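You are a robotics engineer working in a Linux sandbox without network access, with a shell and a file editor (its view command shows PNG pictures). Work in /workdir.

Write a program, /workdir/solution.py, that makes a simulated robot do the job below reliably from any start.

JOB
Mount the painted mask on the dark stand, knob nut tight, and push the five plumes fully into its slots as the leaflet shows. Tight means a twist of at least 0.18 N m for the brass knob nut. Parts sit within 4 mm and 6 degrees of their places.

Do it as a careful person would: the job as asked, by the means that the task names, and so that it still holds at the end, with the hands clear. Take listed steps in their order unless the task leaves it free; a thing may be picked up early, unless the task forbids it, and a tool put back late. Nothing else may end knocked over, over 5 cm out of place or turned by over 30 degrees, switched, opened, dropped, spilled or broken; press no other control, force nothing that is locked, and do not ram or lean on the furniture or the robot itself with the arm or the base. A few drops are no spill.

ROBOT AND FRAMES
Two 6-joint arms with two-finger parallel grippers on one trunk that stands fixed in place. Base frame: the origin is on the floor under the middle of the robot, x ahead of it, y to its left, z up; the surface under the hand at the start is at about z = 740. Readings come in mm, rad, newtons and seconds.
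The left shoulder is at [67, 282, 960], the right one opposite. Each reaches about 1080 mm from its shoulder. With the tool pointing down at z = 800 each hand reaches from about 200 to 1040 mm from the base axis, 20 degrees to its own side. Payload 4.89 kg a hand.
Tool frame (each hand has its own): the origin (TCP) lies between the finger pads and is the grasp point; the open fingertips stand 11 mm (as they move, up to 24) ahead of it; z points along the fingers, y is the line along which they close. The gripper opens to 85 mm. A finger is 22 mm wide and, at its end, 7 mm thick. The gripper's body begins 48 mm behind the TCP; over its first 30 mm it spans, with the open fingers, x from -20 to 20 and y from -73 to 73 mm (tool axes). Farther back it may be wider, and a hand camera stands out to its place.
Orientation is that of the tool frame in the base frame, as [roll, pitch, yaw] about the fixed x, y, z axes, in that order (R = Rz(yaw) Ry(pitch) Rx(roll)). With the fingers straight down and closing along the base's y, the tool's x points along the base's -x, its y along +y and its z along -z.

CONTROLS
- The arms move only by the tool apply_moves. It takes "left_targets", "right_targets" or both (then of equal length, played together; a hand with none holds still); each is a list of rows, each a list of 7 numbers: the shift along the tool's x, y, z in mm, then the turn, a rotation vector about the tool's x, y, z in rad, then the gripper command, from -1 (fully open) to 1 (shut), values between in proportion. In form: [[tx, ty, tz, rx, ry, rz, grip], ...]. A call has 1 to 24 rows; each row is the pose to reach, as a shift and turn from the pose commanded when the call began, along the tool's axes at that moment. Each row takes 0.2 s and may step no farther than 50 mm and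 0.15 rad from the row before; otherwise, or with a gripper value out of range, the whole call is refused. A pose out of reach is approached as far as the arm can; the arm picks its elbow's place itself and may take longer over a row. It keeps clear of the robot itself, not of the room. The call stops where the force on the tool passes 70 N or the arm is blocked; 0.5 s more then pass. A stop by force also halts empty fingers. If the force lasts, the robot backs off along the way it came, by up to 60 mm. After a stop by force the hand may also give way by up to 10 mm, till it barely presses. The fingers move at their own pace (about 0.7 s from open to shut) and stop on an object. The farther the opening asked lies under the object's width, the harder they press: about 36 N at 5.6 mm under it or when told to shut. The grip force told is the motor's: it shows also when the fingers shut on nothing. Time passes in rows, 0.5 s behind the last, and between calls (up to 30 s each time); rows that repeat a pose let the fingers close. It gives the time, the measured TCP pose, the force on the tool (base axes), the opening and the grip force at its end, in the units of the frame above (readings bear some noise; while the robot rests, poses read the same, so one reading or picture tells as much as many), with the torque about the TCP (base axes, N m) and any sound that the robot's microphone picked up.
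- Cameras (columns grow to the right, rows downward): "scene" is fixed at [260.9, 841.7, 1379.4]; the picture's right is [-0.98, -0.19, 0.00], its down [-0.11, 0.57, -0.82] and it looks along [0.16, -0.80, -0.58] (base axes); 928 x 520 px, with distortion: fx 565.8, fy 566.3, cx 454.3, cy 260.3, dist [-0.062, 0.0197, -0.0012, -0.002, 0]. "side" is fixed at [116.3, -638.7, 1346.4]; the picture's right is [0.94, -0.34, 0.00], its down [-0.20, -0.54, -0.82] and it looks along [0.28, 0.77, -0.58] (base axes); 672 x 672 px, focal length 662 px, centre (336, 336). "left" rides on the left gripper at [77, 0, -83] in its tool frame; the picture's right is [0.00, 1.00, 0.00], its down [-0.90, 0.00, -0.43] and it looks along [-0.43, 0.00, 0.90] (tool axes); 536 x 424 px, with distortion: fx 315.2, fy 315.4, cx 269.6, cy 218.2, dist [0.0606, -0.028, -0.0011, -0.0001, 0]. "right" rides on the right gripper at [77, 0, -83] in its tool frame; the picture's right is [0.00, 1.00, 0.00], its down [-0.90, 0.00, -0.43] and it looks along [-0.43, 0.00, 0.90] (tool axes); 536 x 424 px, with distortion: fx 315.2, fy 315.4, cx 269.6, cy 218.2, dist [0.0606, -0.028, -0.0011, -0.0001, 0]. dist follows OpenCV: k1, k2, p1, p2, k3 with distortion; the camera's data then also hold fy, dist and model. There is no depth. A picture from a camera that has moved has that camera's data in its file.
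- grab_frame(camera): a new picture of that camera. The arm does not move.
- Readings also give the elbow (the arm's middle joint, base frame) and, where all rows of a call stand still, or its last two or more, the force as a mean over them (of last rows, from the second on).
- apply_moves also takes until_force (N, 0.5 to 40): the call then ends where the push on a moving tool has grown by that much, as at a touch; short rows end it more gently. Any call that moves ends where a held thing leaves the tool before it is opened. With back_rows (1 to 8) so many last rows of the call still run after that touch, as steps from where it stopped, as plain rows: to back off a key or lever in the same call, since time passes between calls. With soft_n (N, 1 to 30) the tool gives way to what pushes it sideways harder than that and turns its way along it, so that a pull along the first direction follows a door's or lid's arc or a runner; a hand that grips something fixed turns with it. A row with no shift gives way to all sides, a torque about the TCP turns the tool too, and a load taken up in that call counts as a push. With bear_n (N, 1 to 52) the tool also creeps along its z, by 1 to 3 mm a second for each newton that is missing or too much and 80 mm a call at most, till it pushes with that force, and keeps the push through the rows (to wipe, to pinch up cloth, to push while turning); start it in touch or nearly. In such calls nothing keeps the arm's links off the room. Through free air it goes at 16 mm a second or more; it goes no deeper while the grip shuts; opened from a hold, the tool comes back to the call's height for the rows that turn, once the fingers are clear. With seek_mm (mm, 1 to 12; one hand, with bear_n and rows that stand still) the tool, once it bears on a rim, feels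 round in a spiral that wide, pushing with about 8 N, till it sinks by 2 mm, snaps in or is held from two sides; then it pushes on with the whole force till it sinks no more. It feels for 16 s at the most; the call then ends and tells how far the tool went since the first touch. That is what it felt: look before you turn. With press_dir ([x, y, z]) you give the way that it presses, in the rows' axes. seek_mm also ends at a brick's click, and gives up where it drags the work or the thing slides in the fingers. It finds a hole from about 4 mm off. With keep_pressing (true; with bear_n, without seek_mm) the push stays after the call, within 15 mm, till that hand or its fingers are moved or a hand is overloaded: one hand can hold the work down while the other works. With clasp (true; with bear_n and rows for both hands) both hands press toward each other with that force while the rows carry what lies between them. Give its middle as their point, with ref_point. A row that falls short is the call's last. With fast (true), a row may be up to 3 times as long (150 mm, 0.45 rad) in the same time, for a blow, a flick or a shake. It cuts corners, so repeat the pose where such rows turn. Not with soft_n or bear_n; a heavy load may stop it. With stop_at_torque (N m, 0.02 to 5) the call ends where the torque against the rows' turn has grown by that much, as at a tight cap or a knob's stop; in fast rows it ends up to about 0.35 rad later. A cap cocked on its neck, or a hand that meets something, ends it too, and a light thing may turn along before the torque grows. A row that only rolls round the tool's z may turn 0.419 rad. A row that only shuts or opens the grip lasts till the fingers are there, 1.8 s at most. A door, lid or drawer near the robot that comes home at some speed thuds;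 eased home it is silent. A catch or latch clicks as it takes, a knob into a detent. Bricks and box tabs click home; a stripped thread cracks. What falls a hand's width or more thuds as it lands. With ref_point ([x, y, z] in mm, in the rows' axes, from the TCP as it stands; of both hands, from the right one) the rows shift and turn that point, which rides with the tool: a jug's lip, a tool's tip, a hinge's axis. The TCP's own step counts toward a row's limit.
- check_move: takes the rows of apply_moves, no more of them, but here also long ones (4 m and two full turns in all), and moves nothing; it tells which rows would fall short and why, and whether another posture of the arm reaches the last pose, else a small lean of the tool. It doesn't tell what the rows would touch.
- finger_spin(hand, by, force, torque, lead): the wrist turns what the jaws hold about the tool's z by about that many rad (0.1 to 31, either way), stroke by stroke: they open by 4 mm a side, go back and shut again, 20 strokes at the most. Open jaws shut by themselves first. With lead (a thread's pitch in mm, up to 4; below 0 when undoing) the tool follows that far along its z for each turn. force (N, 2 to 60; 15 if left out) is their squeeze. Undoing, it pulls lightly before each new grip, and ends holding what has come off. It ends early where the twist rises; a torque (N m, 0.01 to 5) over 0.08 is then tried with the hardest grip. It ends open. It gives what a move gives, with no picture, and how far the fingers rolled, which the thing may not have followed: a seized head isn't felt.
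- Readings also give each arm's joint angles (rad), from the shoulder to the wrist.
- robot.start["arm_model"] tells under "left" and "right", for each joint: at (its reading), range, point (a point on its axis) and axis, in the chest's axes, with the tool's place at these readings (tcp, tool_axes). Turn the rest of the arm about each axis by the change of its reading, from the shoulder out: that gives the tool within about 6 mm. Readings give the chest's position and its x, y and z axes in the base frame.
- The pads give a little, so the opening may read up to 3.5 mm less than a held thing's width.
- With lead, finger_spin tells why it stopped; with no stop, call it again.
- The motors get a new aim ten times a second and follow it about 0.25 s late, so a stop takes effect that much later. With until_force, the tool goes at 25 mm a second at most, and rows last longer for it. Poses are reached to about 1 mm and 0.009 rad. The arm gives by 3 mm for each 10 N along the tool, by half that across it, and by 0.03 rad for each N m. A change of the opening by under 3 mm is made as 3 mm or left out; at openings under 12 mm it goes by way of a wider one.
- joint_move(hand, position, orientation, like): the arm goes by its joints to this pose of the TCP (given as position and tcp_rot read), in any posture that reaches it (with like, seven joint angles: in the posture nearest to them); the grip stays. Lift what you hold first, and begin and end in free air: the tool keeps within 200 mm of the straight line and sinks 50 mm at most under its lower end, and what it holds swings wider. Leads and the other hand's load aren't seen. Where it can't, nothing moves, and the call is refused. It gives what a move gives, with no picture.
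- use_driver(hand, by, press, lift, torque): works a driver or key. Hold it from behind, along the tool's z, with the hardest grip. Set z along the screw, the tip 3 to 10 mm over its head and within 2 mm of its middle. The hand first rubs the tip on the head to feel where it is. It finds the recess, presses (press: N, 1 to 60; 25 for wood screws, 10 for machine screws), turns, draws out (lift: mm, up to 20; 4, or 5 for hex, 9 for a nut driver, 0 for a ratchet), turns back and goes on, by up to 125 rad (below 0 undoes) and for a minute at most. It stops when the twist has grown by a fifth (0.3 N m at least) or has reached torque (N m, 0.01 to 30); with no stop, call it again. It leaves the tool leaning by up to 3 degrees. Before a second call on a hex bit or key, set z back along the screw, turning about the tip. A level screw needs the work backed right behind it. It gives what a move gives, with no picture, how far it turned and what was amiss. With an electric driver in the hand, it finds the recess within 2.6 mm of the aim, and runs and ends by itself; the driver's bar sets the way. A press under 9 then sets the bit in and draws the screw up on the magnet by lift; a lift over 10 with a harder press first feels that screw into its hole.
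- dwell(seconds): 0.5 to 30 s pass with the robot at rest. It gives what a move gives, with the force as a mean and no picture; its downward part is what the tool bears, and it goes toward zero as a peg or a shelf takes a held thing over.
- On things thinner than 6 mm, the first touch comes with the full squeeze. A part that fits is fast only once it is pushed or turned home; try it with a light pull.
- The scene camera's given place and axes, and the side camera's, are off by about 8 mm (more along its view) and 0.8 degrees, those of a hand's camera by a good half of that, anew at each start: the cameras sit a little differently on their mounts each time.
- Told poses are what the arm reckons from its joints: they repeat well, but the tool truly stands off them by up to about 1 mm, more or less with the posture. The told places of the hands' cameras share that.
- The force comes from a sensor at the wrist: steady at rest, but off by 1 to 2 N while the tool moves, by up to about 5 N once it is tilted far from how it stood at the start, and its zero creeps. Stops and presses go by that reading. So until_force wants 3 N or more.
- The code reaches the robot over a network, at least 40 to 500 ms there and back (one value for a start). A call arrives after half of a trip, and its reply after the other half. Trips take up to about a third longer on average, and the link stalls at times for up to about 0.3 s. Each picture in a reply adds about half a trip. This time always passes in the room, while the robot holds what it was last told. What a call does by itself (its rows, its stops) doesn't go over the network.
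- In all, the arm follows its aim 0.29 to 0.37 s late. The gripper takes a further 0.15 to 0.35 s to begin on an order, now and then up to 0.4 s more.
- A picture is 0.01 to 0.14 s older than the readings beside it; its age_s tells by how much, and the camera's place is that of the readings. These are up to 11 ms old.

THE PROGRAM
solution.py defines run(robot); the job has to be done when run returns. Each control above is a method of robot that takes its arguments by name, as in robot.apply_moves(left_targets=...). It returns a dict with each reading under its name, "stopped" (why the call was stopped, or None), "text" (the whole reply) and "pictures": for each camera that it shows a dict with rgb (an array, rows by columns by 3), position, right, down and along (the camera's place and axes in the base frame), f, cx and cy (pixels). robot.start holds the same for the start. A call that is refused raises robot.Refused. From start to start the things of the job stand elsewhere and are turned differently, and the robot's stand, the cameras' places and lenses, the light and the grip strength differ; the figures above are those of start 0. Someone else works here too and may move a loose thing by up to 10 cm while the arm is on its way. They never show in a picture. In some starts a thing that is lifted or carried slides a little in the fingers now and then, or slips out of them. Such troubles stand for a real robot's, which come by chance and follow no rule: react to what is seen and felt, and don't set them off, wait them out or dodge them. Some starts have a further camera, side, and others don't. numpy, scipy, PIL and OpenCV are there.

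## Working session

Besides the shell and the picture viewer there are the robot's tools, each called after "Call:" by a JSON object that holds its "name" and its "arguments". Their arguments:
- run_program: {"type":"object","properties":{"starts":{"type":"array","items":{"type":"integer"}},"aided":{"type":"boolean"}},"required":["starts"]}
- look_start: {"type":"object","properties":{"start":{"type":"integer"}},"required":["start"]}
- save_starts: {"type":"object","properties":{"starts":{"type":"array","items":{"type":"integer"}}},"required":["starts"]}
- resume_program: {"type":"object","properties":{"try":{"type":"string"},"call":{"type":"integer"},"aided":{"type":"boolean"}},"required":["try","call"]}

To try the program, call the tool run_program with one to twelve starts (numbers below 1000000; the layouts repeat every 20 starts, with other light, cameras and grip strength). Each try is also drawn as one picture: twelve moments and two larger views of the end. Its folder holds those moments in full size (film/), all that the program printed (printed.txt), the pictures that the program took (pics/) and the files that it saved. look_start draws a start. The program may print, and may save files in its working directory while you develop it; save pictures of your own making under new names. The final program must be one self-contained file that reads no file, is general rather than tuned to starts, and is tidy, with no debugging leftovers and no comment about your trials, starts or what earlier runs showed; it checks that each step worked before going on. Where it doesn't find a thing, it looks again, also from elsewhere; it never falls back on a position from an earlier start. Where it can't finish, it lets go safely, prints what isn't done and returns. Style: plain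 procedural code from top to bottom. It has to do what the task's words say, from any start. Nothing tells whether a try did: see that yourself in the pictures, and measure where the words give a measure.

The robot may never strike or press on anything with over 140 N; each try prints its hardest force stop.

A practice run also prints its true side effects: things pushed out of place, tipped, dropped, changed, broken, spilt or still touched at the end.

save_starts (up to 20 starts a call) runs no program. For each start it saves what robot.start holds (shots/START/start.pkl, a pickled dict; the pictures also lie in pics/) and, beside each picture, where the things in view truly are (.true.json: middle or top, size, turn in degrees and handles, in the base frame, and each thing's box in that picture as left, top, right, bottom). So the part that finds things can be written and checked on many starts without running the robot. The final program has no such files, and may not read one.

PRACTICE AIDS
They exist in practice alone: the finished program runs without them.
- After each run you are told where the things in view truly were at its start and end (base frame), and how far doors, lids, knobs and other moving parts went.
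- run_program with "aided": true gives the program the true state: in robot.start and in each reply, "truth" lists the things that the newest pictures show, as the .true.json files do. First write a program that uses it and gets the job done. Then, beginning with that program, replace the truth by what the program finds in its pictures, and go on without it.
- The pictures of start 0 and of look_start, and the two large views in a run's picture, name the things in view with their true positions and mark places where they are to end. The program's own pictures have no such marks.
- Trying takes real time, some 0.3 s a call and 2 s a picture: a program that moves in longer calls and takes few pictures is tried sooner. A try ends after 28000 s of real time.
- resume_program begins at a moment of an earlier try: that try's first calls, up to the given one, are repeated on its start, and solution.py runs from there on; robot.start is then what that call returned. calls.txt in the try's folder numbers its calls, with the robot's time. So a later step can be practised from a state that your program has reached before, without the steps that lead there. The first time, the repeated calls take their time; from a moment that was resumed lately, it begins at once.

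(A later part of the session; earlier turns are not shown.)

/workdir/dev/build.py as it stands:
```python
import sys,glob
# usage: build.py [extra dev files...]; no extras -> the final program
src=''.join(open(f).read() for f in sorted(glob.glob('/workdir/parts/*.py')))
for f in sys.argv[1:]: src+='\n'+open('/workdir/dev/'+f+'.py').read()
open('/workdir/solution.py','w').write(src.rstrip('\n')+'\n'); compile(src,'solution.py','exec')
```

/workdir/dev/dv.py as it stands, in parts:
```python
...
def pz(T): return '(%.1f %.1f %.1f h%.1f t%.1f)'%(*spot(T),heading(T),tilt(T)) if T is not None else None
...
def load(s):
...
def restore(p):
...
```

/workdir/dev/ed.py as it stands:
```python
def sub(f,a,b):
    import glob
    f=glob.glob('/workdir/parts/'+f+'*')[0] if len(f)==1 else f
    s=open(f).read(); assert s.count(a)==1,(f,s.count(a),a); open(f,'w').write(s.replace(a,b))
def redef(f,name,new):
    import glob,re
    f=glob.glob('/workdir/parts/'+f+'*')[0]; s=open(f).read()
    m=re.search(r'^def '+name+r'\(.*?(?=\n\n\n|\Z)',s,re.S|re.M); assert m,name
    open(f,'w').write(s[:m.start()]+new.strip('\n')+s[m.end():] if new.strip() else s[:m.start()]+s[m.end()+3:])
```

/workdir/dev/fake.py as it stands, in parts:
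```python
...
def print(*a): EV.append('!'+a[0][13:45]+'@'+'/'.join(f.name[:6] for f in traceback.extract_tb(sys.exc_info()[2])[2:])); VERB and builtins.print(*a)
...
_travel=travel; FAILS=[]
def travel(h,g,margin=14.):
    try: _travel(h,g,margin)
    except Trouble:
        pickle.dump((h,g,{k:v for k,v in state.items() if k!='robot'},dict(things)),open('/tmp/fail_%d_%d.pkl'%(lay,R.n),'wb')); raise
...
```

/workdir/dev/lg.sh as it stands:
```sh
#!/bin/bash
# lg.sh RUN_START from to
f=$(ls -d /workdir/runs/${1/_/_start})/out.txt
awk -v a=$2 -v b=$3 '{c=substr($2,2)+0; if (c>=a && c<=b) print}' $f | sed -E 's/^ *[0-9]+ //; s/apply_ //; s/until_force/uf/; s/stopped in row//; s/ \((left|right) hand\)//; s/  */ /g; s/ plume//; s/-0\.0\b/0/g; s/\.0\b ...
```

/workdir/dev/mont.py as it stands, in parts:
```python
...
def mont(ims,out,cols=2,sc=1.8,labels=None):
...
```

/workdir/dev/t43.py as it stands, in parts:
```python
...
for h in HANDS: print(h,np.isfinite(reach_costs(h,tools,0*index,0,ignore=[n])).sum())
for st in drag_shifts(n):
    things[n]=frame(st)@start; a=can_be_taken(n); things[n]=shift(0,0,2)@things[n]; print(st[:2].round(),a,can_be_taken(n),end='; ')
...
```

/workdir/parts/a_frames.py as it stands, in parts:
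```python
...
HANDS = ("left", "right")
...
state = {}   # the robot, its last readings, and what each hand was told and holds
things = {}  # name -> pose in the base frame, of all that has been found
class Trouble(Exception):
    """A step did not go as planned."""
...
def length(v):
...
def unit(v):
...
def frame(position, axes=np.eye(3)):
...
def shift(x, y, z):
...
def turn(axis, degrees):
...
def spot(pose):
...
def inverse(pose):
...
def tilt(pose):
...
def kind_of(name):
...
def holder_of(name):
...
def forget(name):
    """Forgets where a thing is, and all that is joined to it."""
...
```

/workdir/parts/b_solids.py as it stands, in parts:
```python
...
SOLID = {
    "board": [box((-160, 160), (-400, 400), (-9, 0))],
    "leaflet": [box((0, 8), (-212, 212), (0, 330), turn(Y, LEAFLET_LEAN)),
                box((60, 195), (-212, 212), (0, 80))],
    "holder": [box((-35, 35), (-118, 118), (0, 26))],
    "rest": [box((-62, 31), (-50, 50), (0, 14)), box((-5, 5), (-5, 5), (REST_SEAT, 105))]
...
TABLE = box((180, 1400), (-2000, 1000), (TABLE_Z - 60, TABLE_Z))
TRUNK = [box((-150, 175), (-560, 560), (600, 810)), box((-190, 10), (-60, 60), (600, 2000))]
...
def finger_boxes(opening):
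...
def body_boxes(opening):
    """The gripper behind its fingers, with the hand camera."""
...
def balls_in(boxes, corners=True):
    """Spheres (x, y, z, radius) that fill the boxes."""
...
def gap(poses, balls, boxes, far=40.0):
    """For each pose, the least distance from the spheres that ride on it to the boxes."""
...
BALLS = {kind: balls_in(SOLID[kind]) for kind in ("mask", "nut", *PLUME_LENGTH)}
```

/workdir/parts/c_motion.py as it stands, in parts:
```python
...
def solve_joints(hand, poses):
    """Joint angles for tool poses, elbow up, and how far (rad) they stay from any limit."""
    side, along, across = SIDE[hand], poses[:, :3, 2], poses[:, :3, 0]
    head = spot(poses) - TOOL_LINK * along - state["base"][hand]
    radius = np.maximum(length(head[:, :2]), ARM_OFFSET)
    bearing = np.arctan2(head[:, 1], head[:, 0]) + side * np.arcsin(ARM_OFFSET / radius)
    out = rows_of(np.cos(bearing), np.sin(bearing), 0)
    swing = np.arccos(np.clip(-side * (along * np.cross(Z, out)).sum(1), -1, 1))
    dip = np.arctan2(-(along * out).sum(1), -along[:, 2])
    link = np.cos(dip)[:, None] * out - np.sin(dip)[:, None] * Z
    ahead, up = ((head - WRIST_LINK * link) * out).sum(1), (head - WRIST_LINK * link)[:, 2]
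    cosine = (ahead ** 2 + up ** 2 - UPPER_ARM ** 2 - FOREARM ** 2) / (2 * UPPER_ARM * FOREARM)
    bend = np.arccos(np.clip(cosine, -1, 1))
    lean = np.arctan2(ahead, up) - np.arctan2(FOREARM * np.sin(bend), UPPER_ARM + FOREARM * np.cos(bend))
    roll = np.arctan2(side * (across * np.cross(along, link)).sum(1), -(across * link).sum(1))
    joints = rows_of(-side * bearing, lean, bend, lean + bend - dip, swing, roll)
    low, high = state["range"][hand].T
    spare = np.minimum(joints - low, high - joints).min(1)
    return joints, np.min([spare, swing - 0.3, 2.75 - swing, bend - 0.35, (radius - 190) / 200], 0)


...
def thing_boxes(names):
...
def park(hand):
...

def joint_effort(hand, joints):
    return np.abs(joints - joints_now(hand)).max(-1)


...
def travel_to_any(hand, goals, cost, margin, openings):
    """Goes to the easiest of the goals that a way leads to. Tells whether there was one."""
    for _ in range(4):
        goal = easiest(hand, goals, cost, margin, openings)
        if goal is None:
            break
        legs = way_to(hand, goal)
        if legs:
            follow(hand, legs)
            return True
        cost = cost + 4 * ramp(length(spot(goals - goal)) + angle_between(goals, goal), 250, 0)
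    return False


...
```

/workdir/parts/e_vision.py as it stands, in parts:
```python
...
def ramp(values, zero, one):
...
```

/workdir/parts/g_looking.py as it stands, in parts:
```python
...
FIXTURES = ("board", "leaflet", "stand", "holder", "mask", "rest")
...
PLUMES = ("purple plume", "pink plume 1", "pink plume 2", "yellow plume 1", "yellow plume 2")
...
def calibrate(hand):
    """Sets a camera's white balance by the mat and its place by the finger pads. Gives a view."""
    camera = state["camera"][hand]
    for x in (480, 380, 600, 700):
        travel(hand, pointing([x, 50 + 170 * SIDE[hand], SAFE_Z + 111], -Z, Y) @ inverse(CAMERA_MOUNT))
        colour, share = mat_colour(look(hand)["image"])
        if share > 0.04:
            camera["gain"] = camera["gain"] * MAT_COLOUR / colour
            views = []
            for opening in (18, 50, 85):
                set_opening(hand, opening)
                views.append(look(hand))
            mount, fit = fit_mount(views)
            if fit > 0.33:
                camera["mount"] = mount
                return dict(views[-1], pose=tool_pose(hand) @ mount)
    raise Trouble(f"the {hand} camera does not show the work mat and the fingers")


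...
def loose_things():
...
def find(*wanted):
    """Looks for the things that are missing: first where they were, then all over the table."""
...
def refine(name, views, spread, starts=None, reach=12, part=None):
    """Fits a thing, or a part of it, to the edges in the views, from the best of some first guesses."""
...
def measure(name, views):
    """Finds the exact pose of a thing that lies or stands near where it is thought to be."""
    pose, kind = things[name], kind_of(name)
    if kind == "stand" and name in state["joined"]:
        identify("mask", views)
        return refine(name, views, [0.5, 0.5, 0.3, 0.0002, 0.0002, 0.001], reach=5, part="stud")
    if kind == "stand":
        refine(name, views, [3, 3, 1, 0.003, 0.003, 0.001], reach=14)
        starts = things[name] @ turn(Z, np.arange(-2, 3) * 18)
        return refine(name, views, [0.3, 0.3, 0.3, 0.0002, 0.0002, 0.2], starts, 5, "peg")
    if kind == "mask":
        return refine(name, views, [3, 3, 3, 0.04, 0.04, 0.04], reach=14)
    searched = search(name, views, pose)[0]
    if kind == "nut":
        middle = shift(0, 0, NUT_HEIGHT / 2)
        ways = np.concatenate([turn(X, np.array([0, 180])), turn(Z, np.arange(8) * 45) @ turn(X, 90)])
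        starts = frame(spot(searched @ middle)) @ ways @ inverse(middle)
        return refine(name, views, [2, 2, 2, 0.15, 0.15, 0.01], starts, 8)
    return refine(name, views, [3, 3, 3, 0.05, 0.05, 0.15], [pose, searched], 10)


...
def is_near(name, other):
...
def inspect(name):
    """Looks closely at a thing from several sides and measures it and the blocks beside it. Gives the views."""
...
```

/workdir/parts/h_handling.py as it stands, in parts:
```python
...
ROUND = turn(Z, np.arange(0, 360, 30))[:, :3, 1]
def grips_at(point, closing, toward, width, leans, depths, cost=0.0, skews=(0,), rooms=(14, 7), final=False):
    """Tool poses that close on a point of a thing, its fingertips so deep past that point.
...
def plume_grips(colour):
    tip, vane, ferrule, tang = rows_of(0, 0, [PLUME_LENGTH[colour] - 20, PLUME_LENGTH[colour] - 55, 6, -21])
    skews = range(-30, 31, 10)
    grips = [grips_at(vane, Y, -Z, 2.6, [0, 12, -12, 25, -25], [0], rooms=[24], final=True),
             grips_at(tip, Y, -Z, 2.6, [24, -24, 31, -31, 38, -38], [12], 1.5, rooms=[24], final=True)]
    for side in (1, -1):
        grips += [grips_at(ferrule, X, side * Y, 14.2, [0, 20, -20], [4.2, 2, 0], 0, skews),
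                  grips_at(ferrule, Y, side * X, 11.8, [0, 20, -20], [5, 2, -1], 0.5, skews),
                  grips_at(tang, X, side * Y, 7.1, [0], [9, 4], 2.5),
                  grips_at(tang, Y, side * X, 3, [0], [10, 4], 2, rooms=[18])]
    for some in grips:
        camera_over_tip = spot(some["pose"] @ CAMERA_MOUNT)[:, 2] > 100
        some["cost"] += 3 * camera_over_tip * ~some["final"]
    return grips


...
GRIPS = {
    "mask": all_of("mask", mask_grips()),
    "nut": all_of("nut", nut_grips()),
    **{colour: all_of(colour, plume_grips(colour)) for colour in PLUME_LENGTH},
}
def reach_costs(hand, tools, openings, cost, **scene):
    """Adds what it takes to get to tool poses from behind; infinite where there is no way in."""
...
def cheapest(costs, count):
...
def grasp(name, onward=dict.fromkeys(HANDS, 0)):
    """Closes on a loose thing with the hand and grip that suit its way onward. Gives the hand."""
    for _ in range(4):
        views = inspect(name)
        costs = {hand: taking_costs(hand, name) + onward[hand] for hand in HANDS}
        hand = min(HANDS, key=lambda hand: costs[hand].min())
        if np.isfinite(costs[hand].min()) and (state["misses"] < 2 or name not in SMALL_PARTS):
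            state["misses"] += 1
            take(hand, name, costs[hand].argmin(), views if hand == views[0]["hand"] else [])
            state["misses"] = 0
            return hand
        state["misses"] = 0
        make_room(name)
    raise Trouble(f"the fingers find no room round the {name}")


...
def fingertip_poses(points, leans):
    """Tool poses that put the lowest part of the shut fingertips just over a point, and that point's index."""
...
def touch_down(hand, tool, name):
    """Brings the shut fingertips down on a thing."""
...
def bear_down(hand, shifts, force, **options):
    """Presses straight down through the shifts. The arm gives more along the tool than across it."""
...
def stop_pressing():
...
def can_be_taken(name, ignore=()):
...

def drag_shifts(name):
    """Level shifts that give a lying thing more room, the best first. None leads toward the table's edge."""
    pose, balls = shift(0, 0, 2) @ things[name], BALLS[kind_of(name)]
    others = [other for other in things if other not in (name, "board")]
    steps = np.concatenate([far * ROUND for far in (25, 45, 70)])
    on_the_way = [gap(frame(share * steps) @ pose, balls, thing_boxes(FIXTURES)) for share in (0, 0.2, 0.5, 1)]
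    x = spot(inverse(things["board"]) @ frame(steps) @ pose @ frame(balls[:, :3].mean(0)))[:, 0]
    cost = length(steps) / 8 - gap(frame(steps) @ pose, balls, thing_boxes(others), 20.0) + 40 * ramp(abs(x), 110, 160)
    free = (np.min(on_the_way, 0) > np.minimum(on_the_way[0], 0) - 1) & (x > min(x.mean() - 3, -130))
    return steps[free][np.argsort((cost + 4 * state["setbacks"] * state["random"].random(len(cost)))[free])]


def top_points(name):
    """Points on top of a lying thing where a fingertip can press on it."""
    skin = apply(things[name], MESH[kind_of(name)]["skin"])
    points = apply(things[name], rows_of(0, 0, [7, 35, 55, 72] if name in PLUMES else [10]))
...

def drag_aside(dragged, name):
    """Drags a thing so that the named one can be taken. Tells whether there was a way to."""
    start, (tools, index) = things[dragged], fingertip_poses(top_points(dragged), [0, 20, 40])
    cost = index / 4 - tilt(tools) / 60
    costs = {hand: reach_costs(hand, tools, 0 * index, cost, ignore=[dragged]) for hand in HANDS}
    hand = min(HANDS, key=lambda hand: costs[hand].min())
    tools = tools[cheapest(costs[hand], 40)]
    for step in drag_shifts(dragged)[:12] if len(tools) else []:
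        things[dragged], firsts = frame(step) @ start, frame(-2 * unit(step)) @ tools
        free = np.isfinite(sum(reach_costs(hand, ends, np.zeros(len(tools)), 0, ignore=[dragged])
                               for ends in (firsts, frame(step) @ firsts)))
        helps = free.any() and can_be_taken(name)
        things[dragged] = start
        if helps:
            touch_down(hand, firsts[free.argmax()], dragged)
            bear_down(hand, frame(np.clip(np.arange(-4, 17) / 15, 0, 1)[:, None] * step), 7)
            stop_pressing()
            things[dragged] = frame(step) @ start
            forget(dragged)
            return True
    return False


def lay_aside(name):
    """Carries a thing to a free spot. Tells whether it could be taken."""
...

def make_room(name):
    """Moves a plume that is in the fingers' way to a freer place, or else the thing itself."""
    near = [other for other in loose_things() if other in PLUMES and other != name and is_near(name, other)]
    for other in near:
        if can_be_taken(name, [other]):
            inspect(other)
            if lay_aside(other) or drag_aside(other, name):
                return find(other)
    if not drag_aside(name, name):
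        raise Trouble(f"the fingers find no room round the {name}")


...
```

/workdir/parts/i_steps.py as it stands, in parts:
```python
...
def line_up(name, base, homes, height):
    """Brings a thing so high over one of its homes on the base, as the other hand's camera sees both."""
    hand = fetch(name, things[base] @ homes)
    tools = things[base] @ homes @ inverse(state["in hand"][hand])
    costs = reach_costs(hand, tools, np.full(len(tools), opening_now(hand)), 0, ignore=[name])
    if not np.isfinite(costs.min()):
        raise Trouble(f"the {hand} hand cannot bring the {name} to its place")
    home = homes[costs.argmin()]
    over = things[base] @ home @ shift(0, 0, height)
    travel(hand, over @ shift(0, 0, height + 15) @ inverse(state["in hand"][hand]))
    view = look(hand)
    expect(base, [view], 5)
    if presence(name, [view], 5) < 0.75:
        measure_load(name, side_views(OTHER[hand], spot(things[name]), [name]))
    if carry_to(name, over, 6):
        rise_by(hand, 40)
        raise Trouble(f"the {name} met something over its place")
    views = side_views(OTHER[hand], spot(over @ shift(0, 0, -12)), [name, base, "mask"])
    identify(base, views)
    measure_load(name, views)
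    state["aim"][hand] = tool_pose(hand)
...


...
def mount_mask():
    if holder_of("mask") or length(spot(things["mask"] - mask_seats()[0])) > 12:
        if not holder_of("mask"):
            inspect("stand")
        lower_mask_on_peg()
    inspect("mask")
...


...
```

```bash
cd /workdir && export OMP_NUM_THREADS=1 OPENBLAS_NUM_THREADS=1 && cat > /tmp/e3.py <<'EOF'
exec(open('dev/ed.py').read())
sub('c','swing - 0.3, 2.75 - swing, bend - 0.35, (radius','swing - 0.3, 2.75 - swing, bend - 0.35, 2.78 - bend, (radius')
sub('g','''        starts = things[name] @ turn(Z, np.arange(-2, 3) * 18)
''','''        if is_near("mask", name):  # the peg's turn is hard to see under the mask
            return refine(name, views, [0.3, 0.3, 0.3, 0.0002, 0.0002, 0.01], reach=5, part="peg")
        starts = things[name] @ turn(Z, np.arange(-2, 3) * 18)
''')
sub('i','''        if not holder_of("mask"):
            inspect("stand")
''','''        park_loads()
        inspect("stand")
''')
sub('g','''    views = []
    for hand in HANDS:
        if state["held"][hand]:
            park(hand)
    for target''','''    views = []
    park_loads()
    for target''')
sub('c','''def joint_effort(''','''def park_loads():
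    for hand in HANDS:
        if state["held"][hand]:
            park(hand)


def joint_effort(''')
sub('i','spot(over @ shift(0, 0, -12)), [name, base, "mask"])','spot(over @ shift(0, 0, -0.45 * height)), [base])')
sub('h','''                  grips_at(ferrule, Y, side * X, 11.8,''','''                  grips_at(ferrule, X, side * Y, 14.2, [0], [4.2, 2, 0], 2.5, skews, rooms=[4]),
                  grips_at(ferrule, Y, side * X, 11.8,''')
sub('h','''    for _ in range(4):
        views = inspect(name)''','''    for _ in range(6):
        views = inspect(name)''')
redef('h','drag_shifts','''
def drag_shifts(name):
    """Level shifts that give a lying thing more room, the best first. None leads near the table's edge."""
    pose, balls = shift(0, 0, 2) @ things[name], BALLS[kind_of(name)]
    steps = np.concatenate([far * ROUND for far in (12, 25, 45, 70)])
    fixed, loose = thing_boxes(FIXTURES), thing_boxes(other for other in loose_things() if other != name)
    gaps = np.array([[gap(frame(share * steps) @ pose, balls, boxes) for boxes in (fixed, loose)]
                     for share in np.linspace(0, 1, 9)])
    meets_fixed, meets_loose = gaps.min(0) < np.minimum(gaps[0], [[0], [3]]) - 1
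    x = spot(inverse(things["board"]) @ frame(steps) @ pose @ frame(balls[:, :3].mean(0)))[:, 0]
    room = gap(frame(steps) @ pose, balls, thing_boxes(FIXTURES[1:]) + loose, 20.0)
    cost = length(steps) / 8 - room + 40 * ramp(abs(x), 110, 160) + 50 * meets_loose
    free = ~meets_fixed & (x > min(np.clip(-182, x.mean() - 13, x.mean() - 3), -130))
    return steps[free][np.argsort((cost + 4 * state["setbacks"] * state["random"].random(len(cost)))[free])]
''')
redef('h','drag_aside','''
def drag_aside(name):
    """Drags a thing to where it can be taken. Tells whether there was such a place."""
    start, (tools, index) = things[name], fingertip_poses(top_points(name), [0, 20, 40])
    costs = {hand: reach_costs(hand, tools, 0 * index, index / 4 - tilt(tools) / 60, ignore=[name]) for hand in HANDS}
    hand = min(HANDS, key=lambda hand: costs[hand].min())
    tools = tools[cheapest(costs[hand], 40)]
    for step in drag_shifts(name)[:20] if len(tools) else []:
        things[name], firsts = frame(step) @ start, frame(-2 * unit(step)) @ tools
        free = np.isfinite(sum(reach_costs(hand, ends, np.zeros(len(tools)), 0, ignore=[name])
                               for ends in (firsts, frame(step) @ firsts)))
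        helps = free.any() and can_be_taken(name)
        things[name] = start
        if helps:
            touch_down(hand, firsts[free.argmax()], name)
            bear_down(hand, frame(np.clip(np.arange(-4, 17) / 15, 0, 1)[:, None] * step), 7, until_force=18)
            stop_pressing()
            things[name] = frame(step) @ start
            forget(name)
            return True
    return False
''')
redef('h','make_room','''
def make_room(name):
    """Moves a plume that crowds a thing to a freer place, or else the thing itself."""
    near = [other for other in loose_things() if other in PLUMES and other != name and is_near(name, other)]
    for other in sorted(near, key=lambda other: (not can_be_taken(other), not can_be_taken(name, [other]))):
        inspect(other)
        if lay_aside(other) or drag_aside(other):
            return find(other)
    if not drag_aside(name):
        raise Trouble(f"the fingers find no room round the {name}")
''')
EOF
python3 /tmp/e3.py && python3 dev/t43.py | tail -4; awk 'length>120{print FILENAME": "FNR}' parts/*.py; grep -n "=====" runs/026_start129/out.txt | head -5; python3 dev/res.py 026_129 $(grep "===== push_plume_in (22" runs/026_start129/out.txt | head -1 | awk '{print substr($2,2)}') 4
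```

```text
[10.  6.] False False; [ 0. 12.] False False; [-10.   6.] False False; [-6. 10.] False False; [-10.  -6.] False False; [ -6. -10.] False False; [ -0. -12.] False False; [-12.   0.] False False; [  6. -10.] False False; [ 6. 10.] False False; [ 0. 25.] False False; [-12. -22.] False False; [ -0. -25.] False False; [ 0. 45.] False False; [ -0. -45.] False False; [ 0. 70.] False False; [ -0. -70.] False False; 
no trunk False
no board True
[-180.36  -47.17   -3.13]
16:  43 c33 ===== mount_mask ()
26: 142 c81 ===== screw_nut_on ()
47: 423 c141 ===== push_plume_in (0, 'purple')
66: 555 c207 ===== push_plume_in (22, 'pink')
103: 876 c374 ===== push_plume_in (-22, 'pink')
```

```bash
cd /workdir && export OMP_NUM_THREADS=1 OPENBLAS_NUM_THREADS=1 && cat > dev/t44.py <<'EOF'
from dv import *
L=load('026_137'); restore(L[88]); state['setbacks']=0; n='yellow plume 1'; G=GRIPS['yellow']; start=things[n]
print(pz(things['board']),start[:3,:3].round(2).tolist())
for dx in (0,-12):
  things[n]=shift(dx,0,0)@start; T=things[n]@G['pose']; ok=np.flatnonzero(tilt(T)>110); R=[]
  for k in ok:
    fb=balls_in(finger_boxes(G['opening'][k])); bb=balls_in(body_boxes(G['opening'][k]),corners=False)
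    sp=[min(solve_joints(h,T[k]@shift(0,0,[0,-65]))[1]) for h in HANDS]
    R.append([k,gap(T[[k]],fb,thing_boxes(['board']))[0],gap(T[[k]],fb,[TABLE])[0],gap(T[[k]],fb,TRUNK)[0],gap(T[[k]],bb,TRUNK)[0]-6,*sp,G['opening'][k],tilt(T[k])])
  R=np.array(R); print(R[np.argsort(-R[:,1:5].min(1))[:6]].round(2))
EOF
python3 dev/t44.py; bash dev/lg.sh 026_137 469 485 | grep took
```

```text
(404.5 83.3 749.0 h-1.4 t0.0) [[-0.96, 0.17, 0.21], [-0.22, -0.0, -0.98], [-0.16, -0.99, 0.04]]
[[ 84.    -0.54   2.63  14.5    6.17   0.4    0.68  21.2  169.17]
 [101.    -0.54   2.63  14.5    6.17   0.4    0.68  21.2  169.17]
 [ 73.    -1.67   0.67  14.16   5.2    0.4    0.68  21.2  169.17]
 [ 56.    -1.67   0.67  14.16   5.2    0.4    0.68  21.2  169.17]
 [255.    -0.98   2.9   10.07  -2.27   0.63   0.38  21.2  162.4 ]
 [246.    -0.98   2.9   10.07  -2.27   0.26   0.38  21.2  162.4 ]]
[[ 80.     3.    -0.33  11.81   6.02   0.43   0.76  21.2  159.28]
 [105.     3.    -0.33  11.81   6.02   0.43   0.76  21.2  159.28]
 [242.     4.57  -0.01   6.8   -0.4    0.34   0.47  21.2  159.75]
 [259.     4.57  -0.01   6.8   -0.4    0.64   0.47  21.2  159.75]
 [103.    -0.09  -1.18   8.74   3.97   0.43   0.76  28.2  159.28]
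 [ 78.    -0.09  -1.18   8.74   3.97   0.43   0.76  28.2  159.28]]
c477 took right yellow 1 grip 560 cost 2.6 w 13.2 40.2 F [-0.4 0.7 2.4] tool (225.8 60 771.1 h103.8 t167.3) [-2.2 1 -0.4 r 0.2 0.8 -21.1] f0.47
```

```bash
cd /workdir && export OMP_NUM_THREADS=1 OPENBLAS_NUM_THREADS=1 && cat > /tmp/q.py <<'EOF'
import sys; sys.path.insert(0,'dev')
from dv import *
G=GRIPS['yellow']; print(np.unique(G['opening'],return_counts=True))
g=grips_at([0,0,6],X,Y,14.2,[0],[4.2,2,0],2.5,[0,10],rooms=[4]); b=balls_in(finger_boxes(18.2)+body_boxes(18.2))
print(gap(g['pose'],b,SOLID['yellow']))
EOF
python3 /tmp/q.py
```

```text
(array([14.1, 18.2, 18.8, 21. , 21.1, 21.2, 25.8, 26.6, 28.2]), array([  8,  36, 164,   8,   8, 228, 252,  22, 252]))
[2.1  2.1  1.17 1.17 2.03 2.03 1.56 1.56 1.93 1.93 1.29 1.29]
```

```bash
cd /workdir && export OMP_NUM_THREADS=1 OPENBLAS_NUM_THREADS=1 && python3 -c "
exec(open('dev/ed.py').read())
sub('h','lack > state[\"setbacks\"] / 2','lack > 0.7 * state[\"setbacks\"]')" && python3 dev/res.py 026_129 207 4 && sed -i 's/^def travel(h,g,margin=14.):/def travel(h,g):/; s/_travel(h,g,margin)/_travel(h,g)/' dev/fake.py && (nohup python3 dev/fake.py "[9,15,17,18,7,11,10,6]" > /tmp/fake.txt 2>&1 &)
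```

```text
(no output)
```

Call:
{"name": "resume_program", "arguments": {"try": "026_start129", "call": 207}}

```text
start 129: the program ran to its end; ended at 1257 s after 349 calls; force stops 0; side effects: none; picture: runs/027_start129/film.png
truly, at the start (base frame, mm): dark mask stand middle [289.0, 160.0, 821.0], turned -68.0 degrees; painted festival mask middle [386.0, 400.0, 818.0], turned -91.0 degrees; yellow plume middle [317.0, -191.0, 753.0], turned 1.0 degrees; pink plume middle [316.0, -72.0, 754.0], turned -168.0 degrees; purple plume middle [501.0, -266.0, 744.0], turned 90.0 degrees; pink plume middle [404.0, 125.0, 753.0], turned -24.0 degrees; yellow plume middle [303.0, -95.0, 754.0], turned -180.0 degrees; brass knob nut middle [291.0, 441.0, 758.0], turned -16.0 degrees; plume leaflet middle [690.0, 85.0, 873.0], turned -90.0 degrees; plume project board middle [384.0, 165.0, 744.0], turned -91.0 degrees
truly, at the end (base frame, mm): dark mask stand middle [288.0, 163.0, 821.0], turned -66.0 degrees; painted festival mask middle [275.0, 192.0, 850.0], turned -156.0 degrees; yellow plume middle [212.0, 181.0, 906.0], turned -156.0 degrees; pink plume middle [236.0, 191.0, 931.0], turned -156.0 degrees; purple plume middle [270.0, 206.0, 944.0], turned 24.0 degrees; pink plume middle [303.0, 220.0, 931.0], turned -157.0 degrees; yellow plume middle [327.0, 231.0, 906.0], turned -158.0 degrees; brass knob nut middle [288.0, 163.0, 890.0], turned 8.0 degrees; purple ribbon reel middle [415.0, -600.0, 748.0], turned -90.0 degrees; pale mask rest middle [402.0, 400.0, 801.0], turned -91.0 degrees; blue gem packet middle [320.0, -595.0, 748.0], turned -84.0 degrees
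```

```bash
cd /workdir && bash dev/lg.sh 027_129 207 330 | grep "make_room\|took\|\*" | cut -c1-130; cut -c1-250 /tmp/fake.txt
```

```text
c217 make_room pink 2
c227 * right uf=4 [317.7 -158.2 784.7] F [0.1 -0.3 0.7] w 0 10: touch 
c228 * right bear_n=7 uf=18 [295.5 -196.2 784.7] F [2 1.6 5.3] w 0 
c244 make_room pink 2
c258 took right yellow 2 grip 493 cost 3.8 w 7 37.6 F [0.2 -0.1 0.2] tool (302.9 -150.2 777.6 h-89.8 t175.8) [-0.4 -0.2 -0.1 r 0 -
c263 * right uf=4 [497.8 -156.1 777.6] F [0.4 0.1 0.2] w 6.6 21: touch 
c306 took right pink 2 grip 494 cost 4.3 w 6.6 37.4 F [0.8 -0.9 0.2] tool (513.9 -129.9 776.7 h130.9 t174.8) [-0.1 0.2 -0.1 r 0.2 
c317 took left pink 2 grip 2 cost 0.2 w 2 31.3 F [0.3 -0.4 -0.3] tool (406.3 -85 944 h-176.9 t146) [0.5 -0.7 -0.2 r -0.4 1.6 0.4] 
L9 yaw22 t1474 n454 cpu66 L:ma0.0|L:nu1.5|s-99/40|R:pu0.0|>L0|s-69/40|L:ye1.1|DRAGye0|R:ye0.0|DRAGpi0|R:pi0.0|>L0|s-133/25|R:pi0.0|>L0|s-6/40|R:ye0.6|>L2|s-133/25|R:ye0.0|>L0|s-6/40
L15 yaw-15 t1276 n390 cpu49 L:ma0.0|L:nu0.0|s-78/40|R:pu0.6|>L0|s-77/40|R:ye2.9|L:pi0.0|>R0|s-47/40|R:pi0.0|>L0|s47/40|L:ye0.0|>R0|s-76/55|R:ye0.5|>L0|s47/40
L17 yaw-33 t1325 n407 cpu93 L:ma0.0|L:nu0.0|s-63/55|R:pu1.4|>L0|s-63/40|L:pi0.0|>R0|s-63/40|R:pi0.0|>L0|s30/40|L:ye0.3|>R0|s-96/40|!fingers find no room round the y@line_u/fetch/grasp/make_r|DRAGye0|R:ye2.6|>L0|s30/40
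L18 yaw-35 t1206 n360 cpu47 L:ma0.0|R:nu1.5|s-61/40|R:pu0.6|>L0|s-66/40|DRAGpi0|L:pi0.0|>R0|s-69/40|R:pi0.0|>L0|s-2/40|L:ye1.4|>R0|s-99/40|R:ye0.0|>L0|s28/40
L7 yaw-2 t1457 n454 cpu114 L:ma0.0|R:nu0.0|s-62/55|R:pu1.1|>L0|s-62/40|L:pi0.0|>R0|s-65/40|L:ye0.6|DRAGpi20|R:pi1.4|>L0|s31/40|L:ye0.6|>R0|s-65/40|R:ye2.1|>L0|s31/40
L11 yaw-12 t1621 n509 cpu86 L:ma0.0|L:nu1.1|s-70/55|R:ye0.6|L:ye3.8|DRAGpi0|R:pi1.6|DRAGpu0|R:pu4.4|>L0|s-73/40|DRAGpi0|L:pi0.0|>R0|s-43/40|R:pi0.0|>L0|s20/40|L:ye0.0|>R0|s-73/55|R:ye0.0|>L0|s20/40
L10 yaw1 t1330 n410 cpu80 L:ma0.0|L:nu0.0|s-59/55|R:pu0.0|>L0|s-59/40|L:pi0.9|>R0|s-32/40|R:pi0.0|>L0|s4/40|DRAGye0|L:ye0.6|>R0|s-62/40|DRAGye0|R:ye3.9|>L2|s35/25
L6 yaw-37 t1255 n381 cpu53 L:ma0.0|R:nu0.0|s-63/40|R:pu0.6|>L0|s-68/40|L:pi0.0|>R0|s-68/40|R:pi0.0|>L0|s25/40|DRAGye0|L:ye0.5|>R0|s-101/40|R:ye0.0|>L0|s25/40
```

```bash
cd /workdir && export OMP_NUM_THREADS=1 OPENBLAS_NUM_THREADS=1 && bash dev/lg.sh 027_129 240 305 | grep -v offset | cut -c1-130; python3 - <<'EOF'
import sys; sys.path.insert(0,'dev')
from dv import *
L=load('027_129'); idx=[i for i,p in enumerate(L) if 250<p['call']<272]; idx=[idx[0],idx[2],idx[3]]+[next(i for i,p in enumerate(L) if p['call']>298)]
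mont([L[i]['rgb'][:,:,::-1] for i in idx],'dev/v.png',4,.75,[L[i]['call'] for i in idx])
EOF
```

```text
c244 measure pink 2 r8r9 (324.4 -113.6 755 h10.9 t92.9) [1 -0.9 0.3 r 1 -0.5 -177.9] f0.52 p1.00
c244 make_room pink 2
c248 measure yellow 2 r10r11 (302.7 -130.6 756.9 h-0.4 t93.9) [3.1 -2.6 3.4 r -9.5 -0.4 29.8] f0.44 p1.00
c252 measure yellow 2 r12r13 (302.6 -130.5 755.7 h-0.2 t93.7) [-0.1 1.2 0.2 r 0.2 -0.1 -0.9] f0.46 p1.00
c258 took right yellow 2 grip 493 cost 3.8 w 7 37.6 F [0.2 -0.1 0.2] tool (302.9 -150.2 777.6 h-89.8 t175.8) [-0.4 -0.2 -0.1 r 0 -
c263 * right uf=4 [497.8 -156.1 777.6] F [0.4 0.1 0.2] w 6.6 21: touch 
c293 search board (384.1 166.6 749 h-0.9 t0) q0.65 a844589
c293 search pink 2 (497.7 -115.1 757.1 h38.7 t95.4) q0.91 a15548
c293 search yellow 2 (488.4 -144.6 757.3 h30.7 t88.9) q0.49 a13435
c299 measure pink 2 r26r27 (499.7 -115.6 755.5 h40.6 t93) [1.5 1.5 -1.5 r 2.2 -1.4 -6.7] f0.54 p1.00
```

View /workdir/dev/v.png

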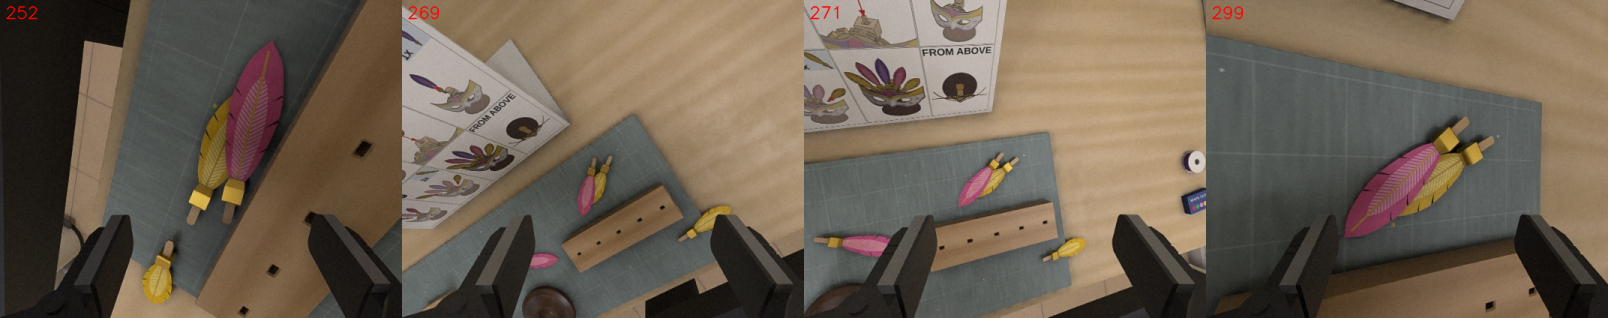

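```bash
cd /workdir && python3 dev/build.py && wc -l solution.py && awk 'length>120' solution.py | head; python3 -m pyflakes solution.py 2>&1 | head; grep -n "open(\|pickle\|imwrite\|truth" solution.py | head
```

```text
2111 solution.py
python3.13: No module named pyflakes
```

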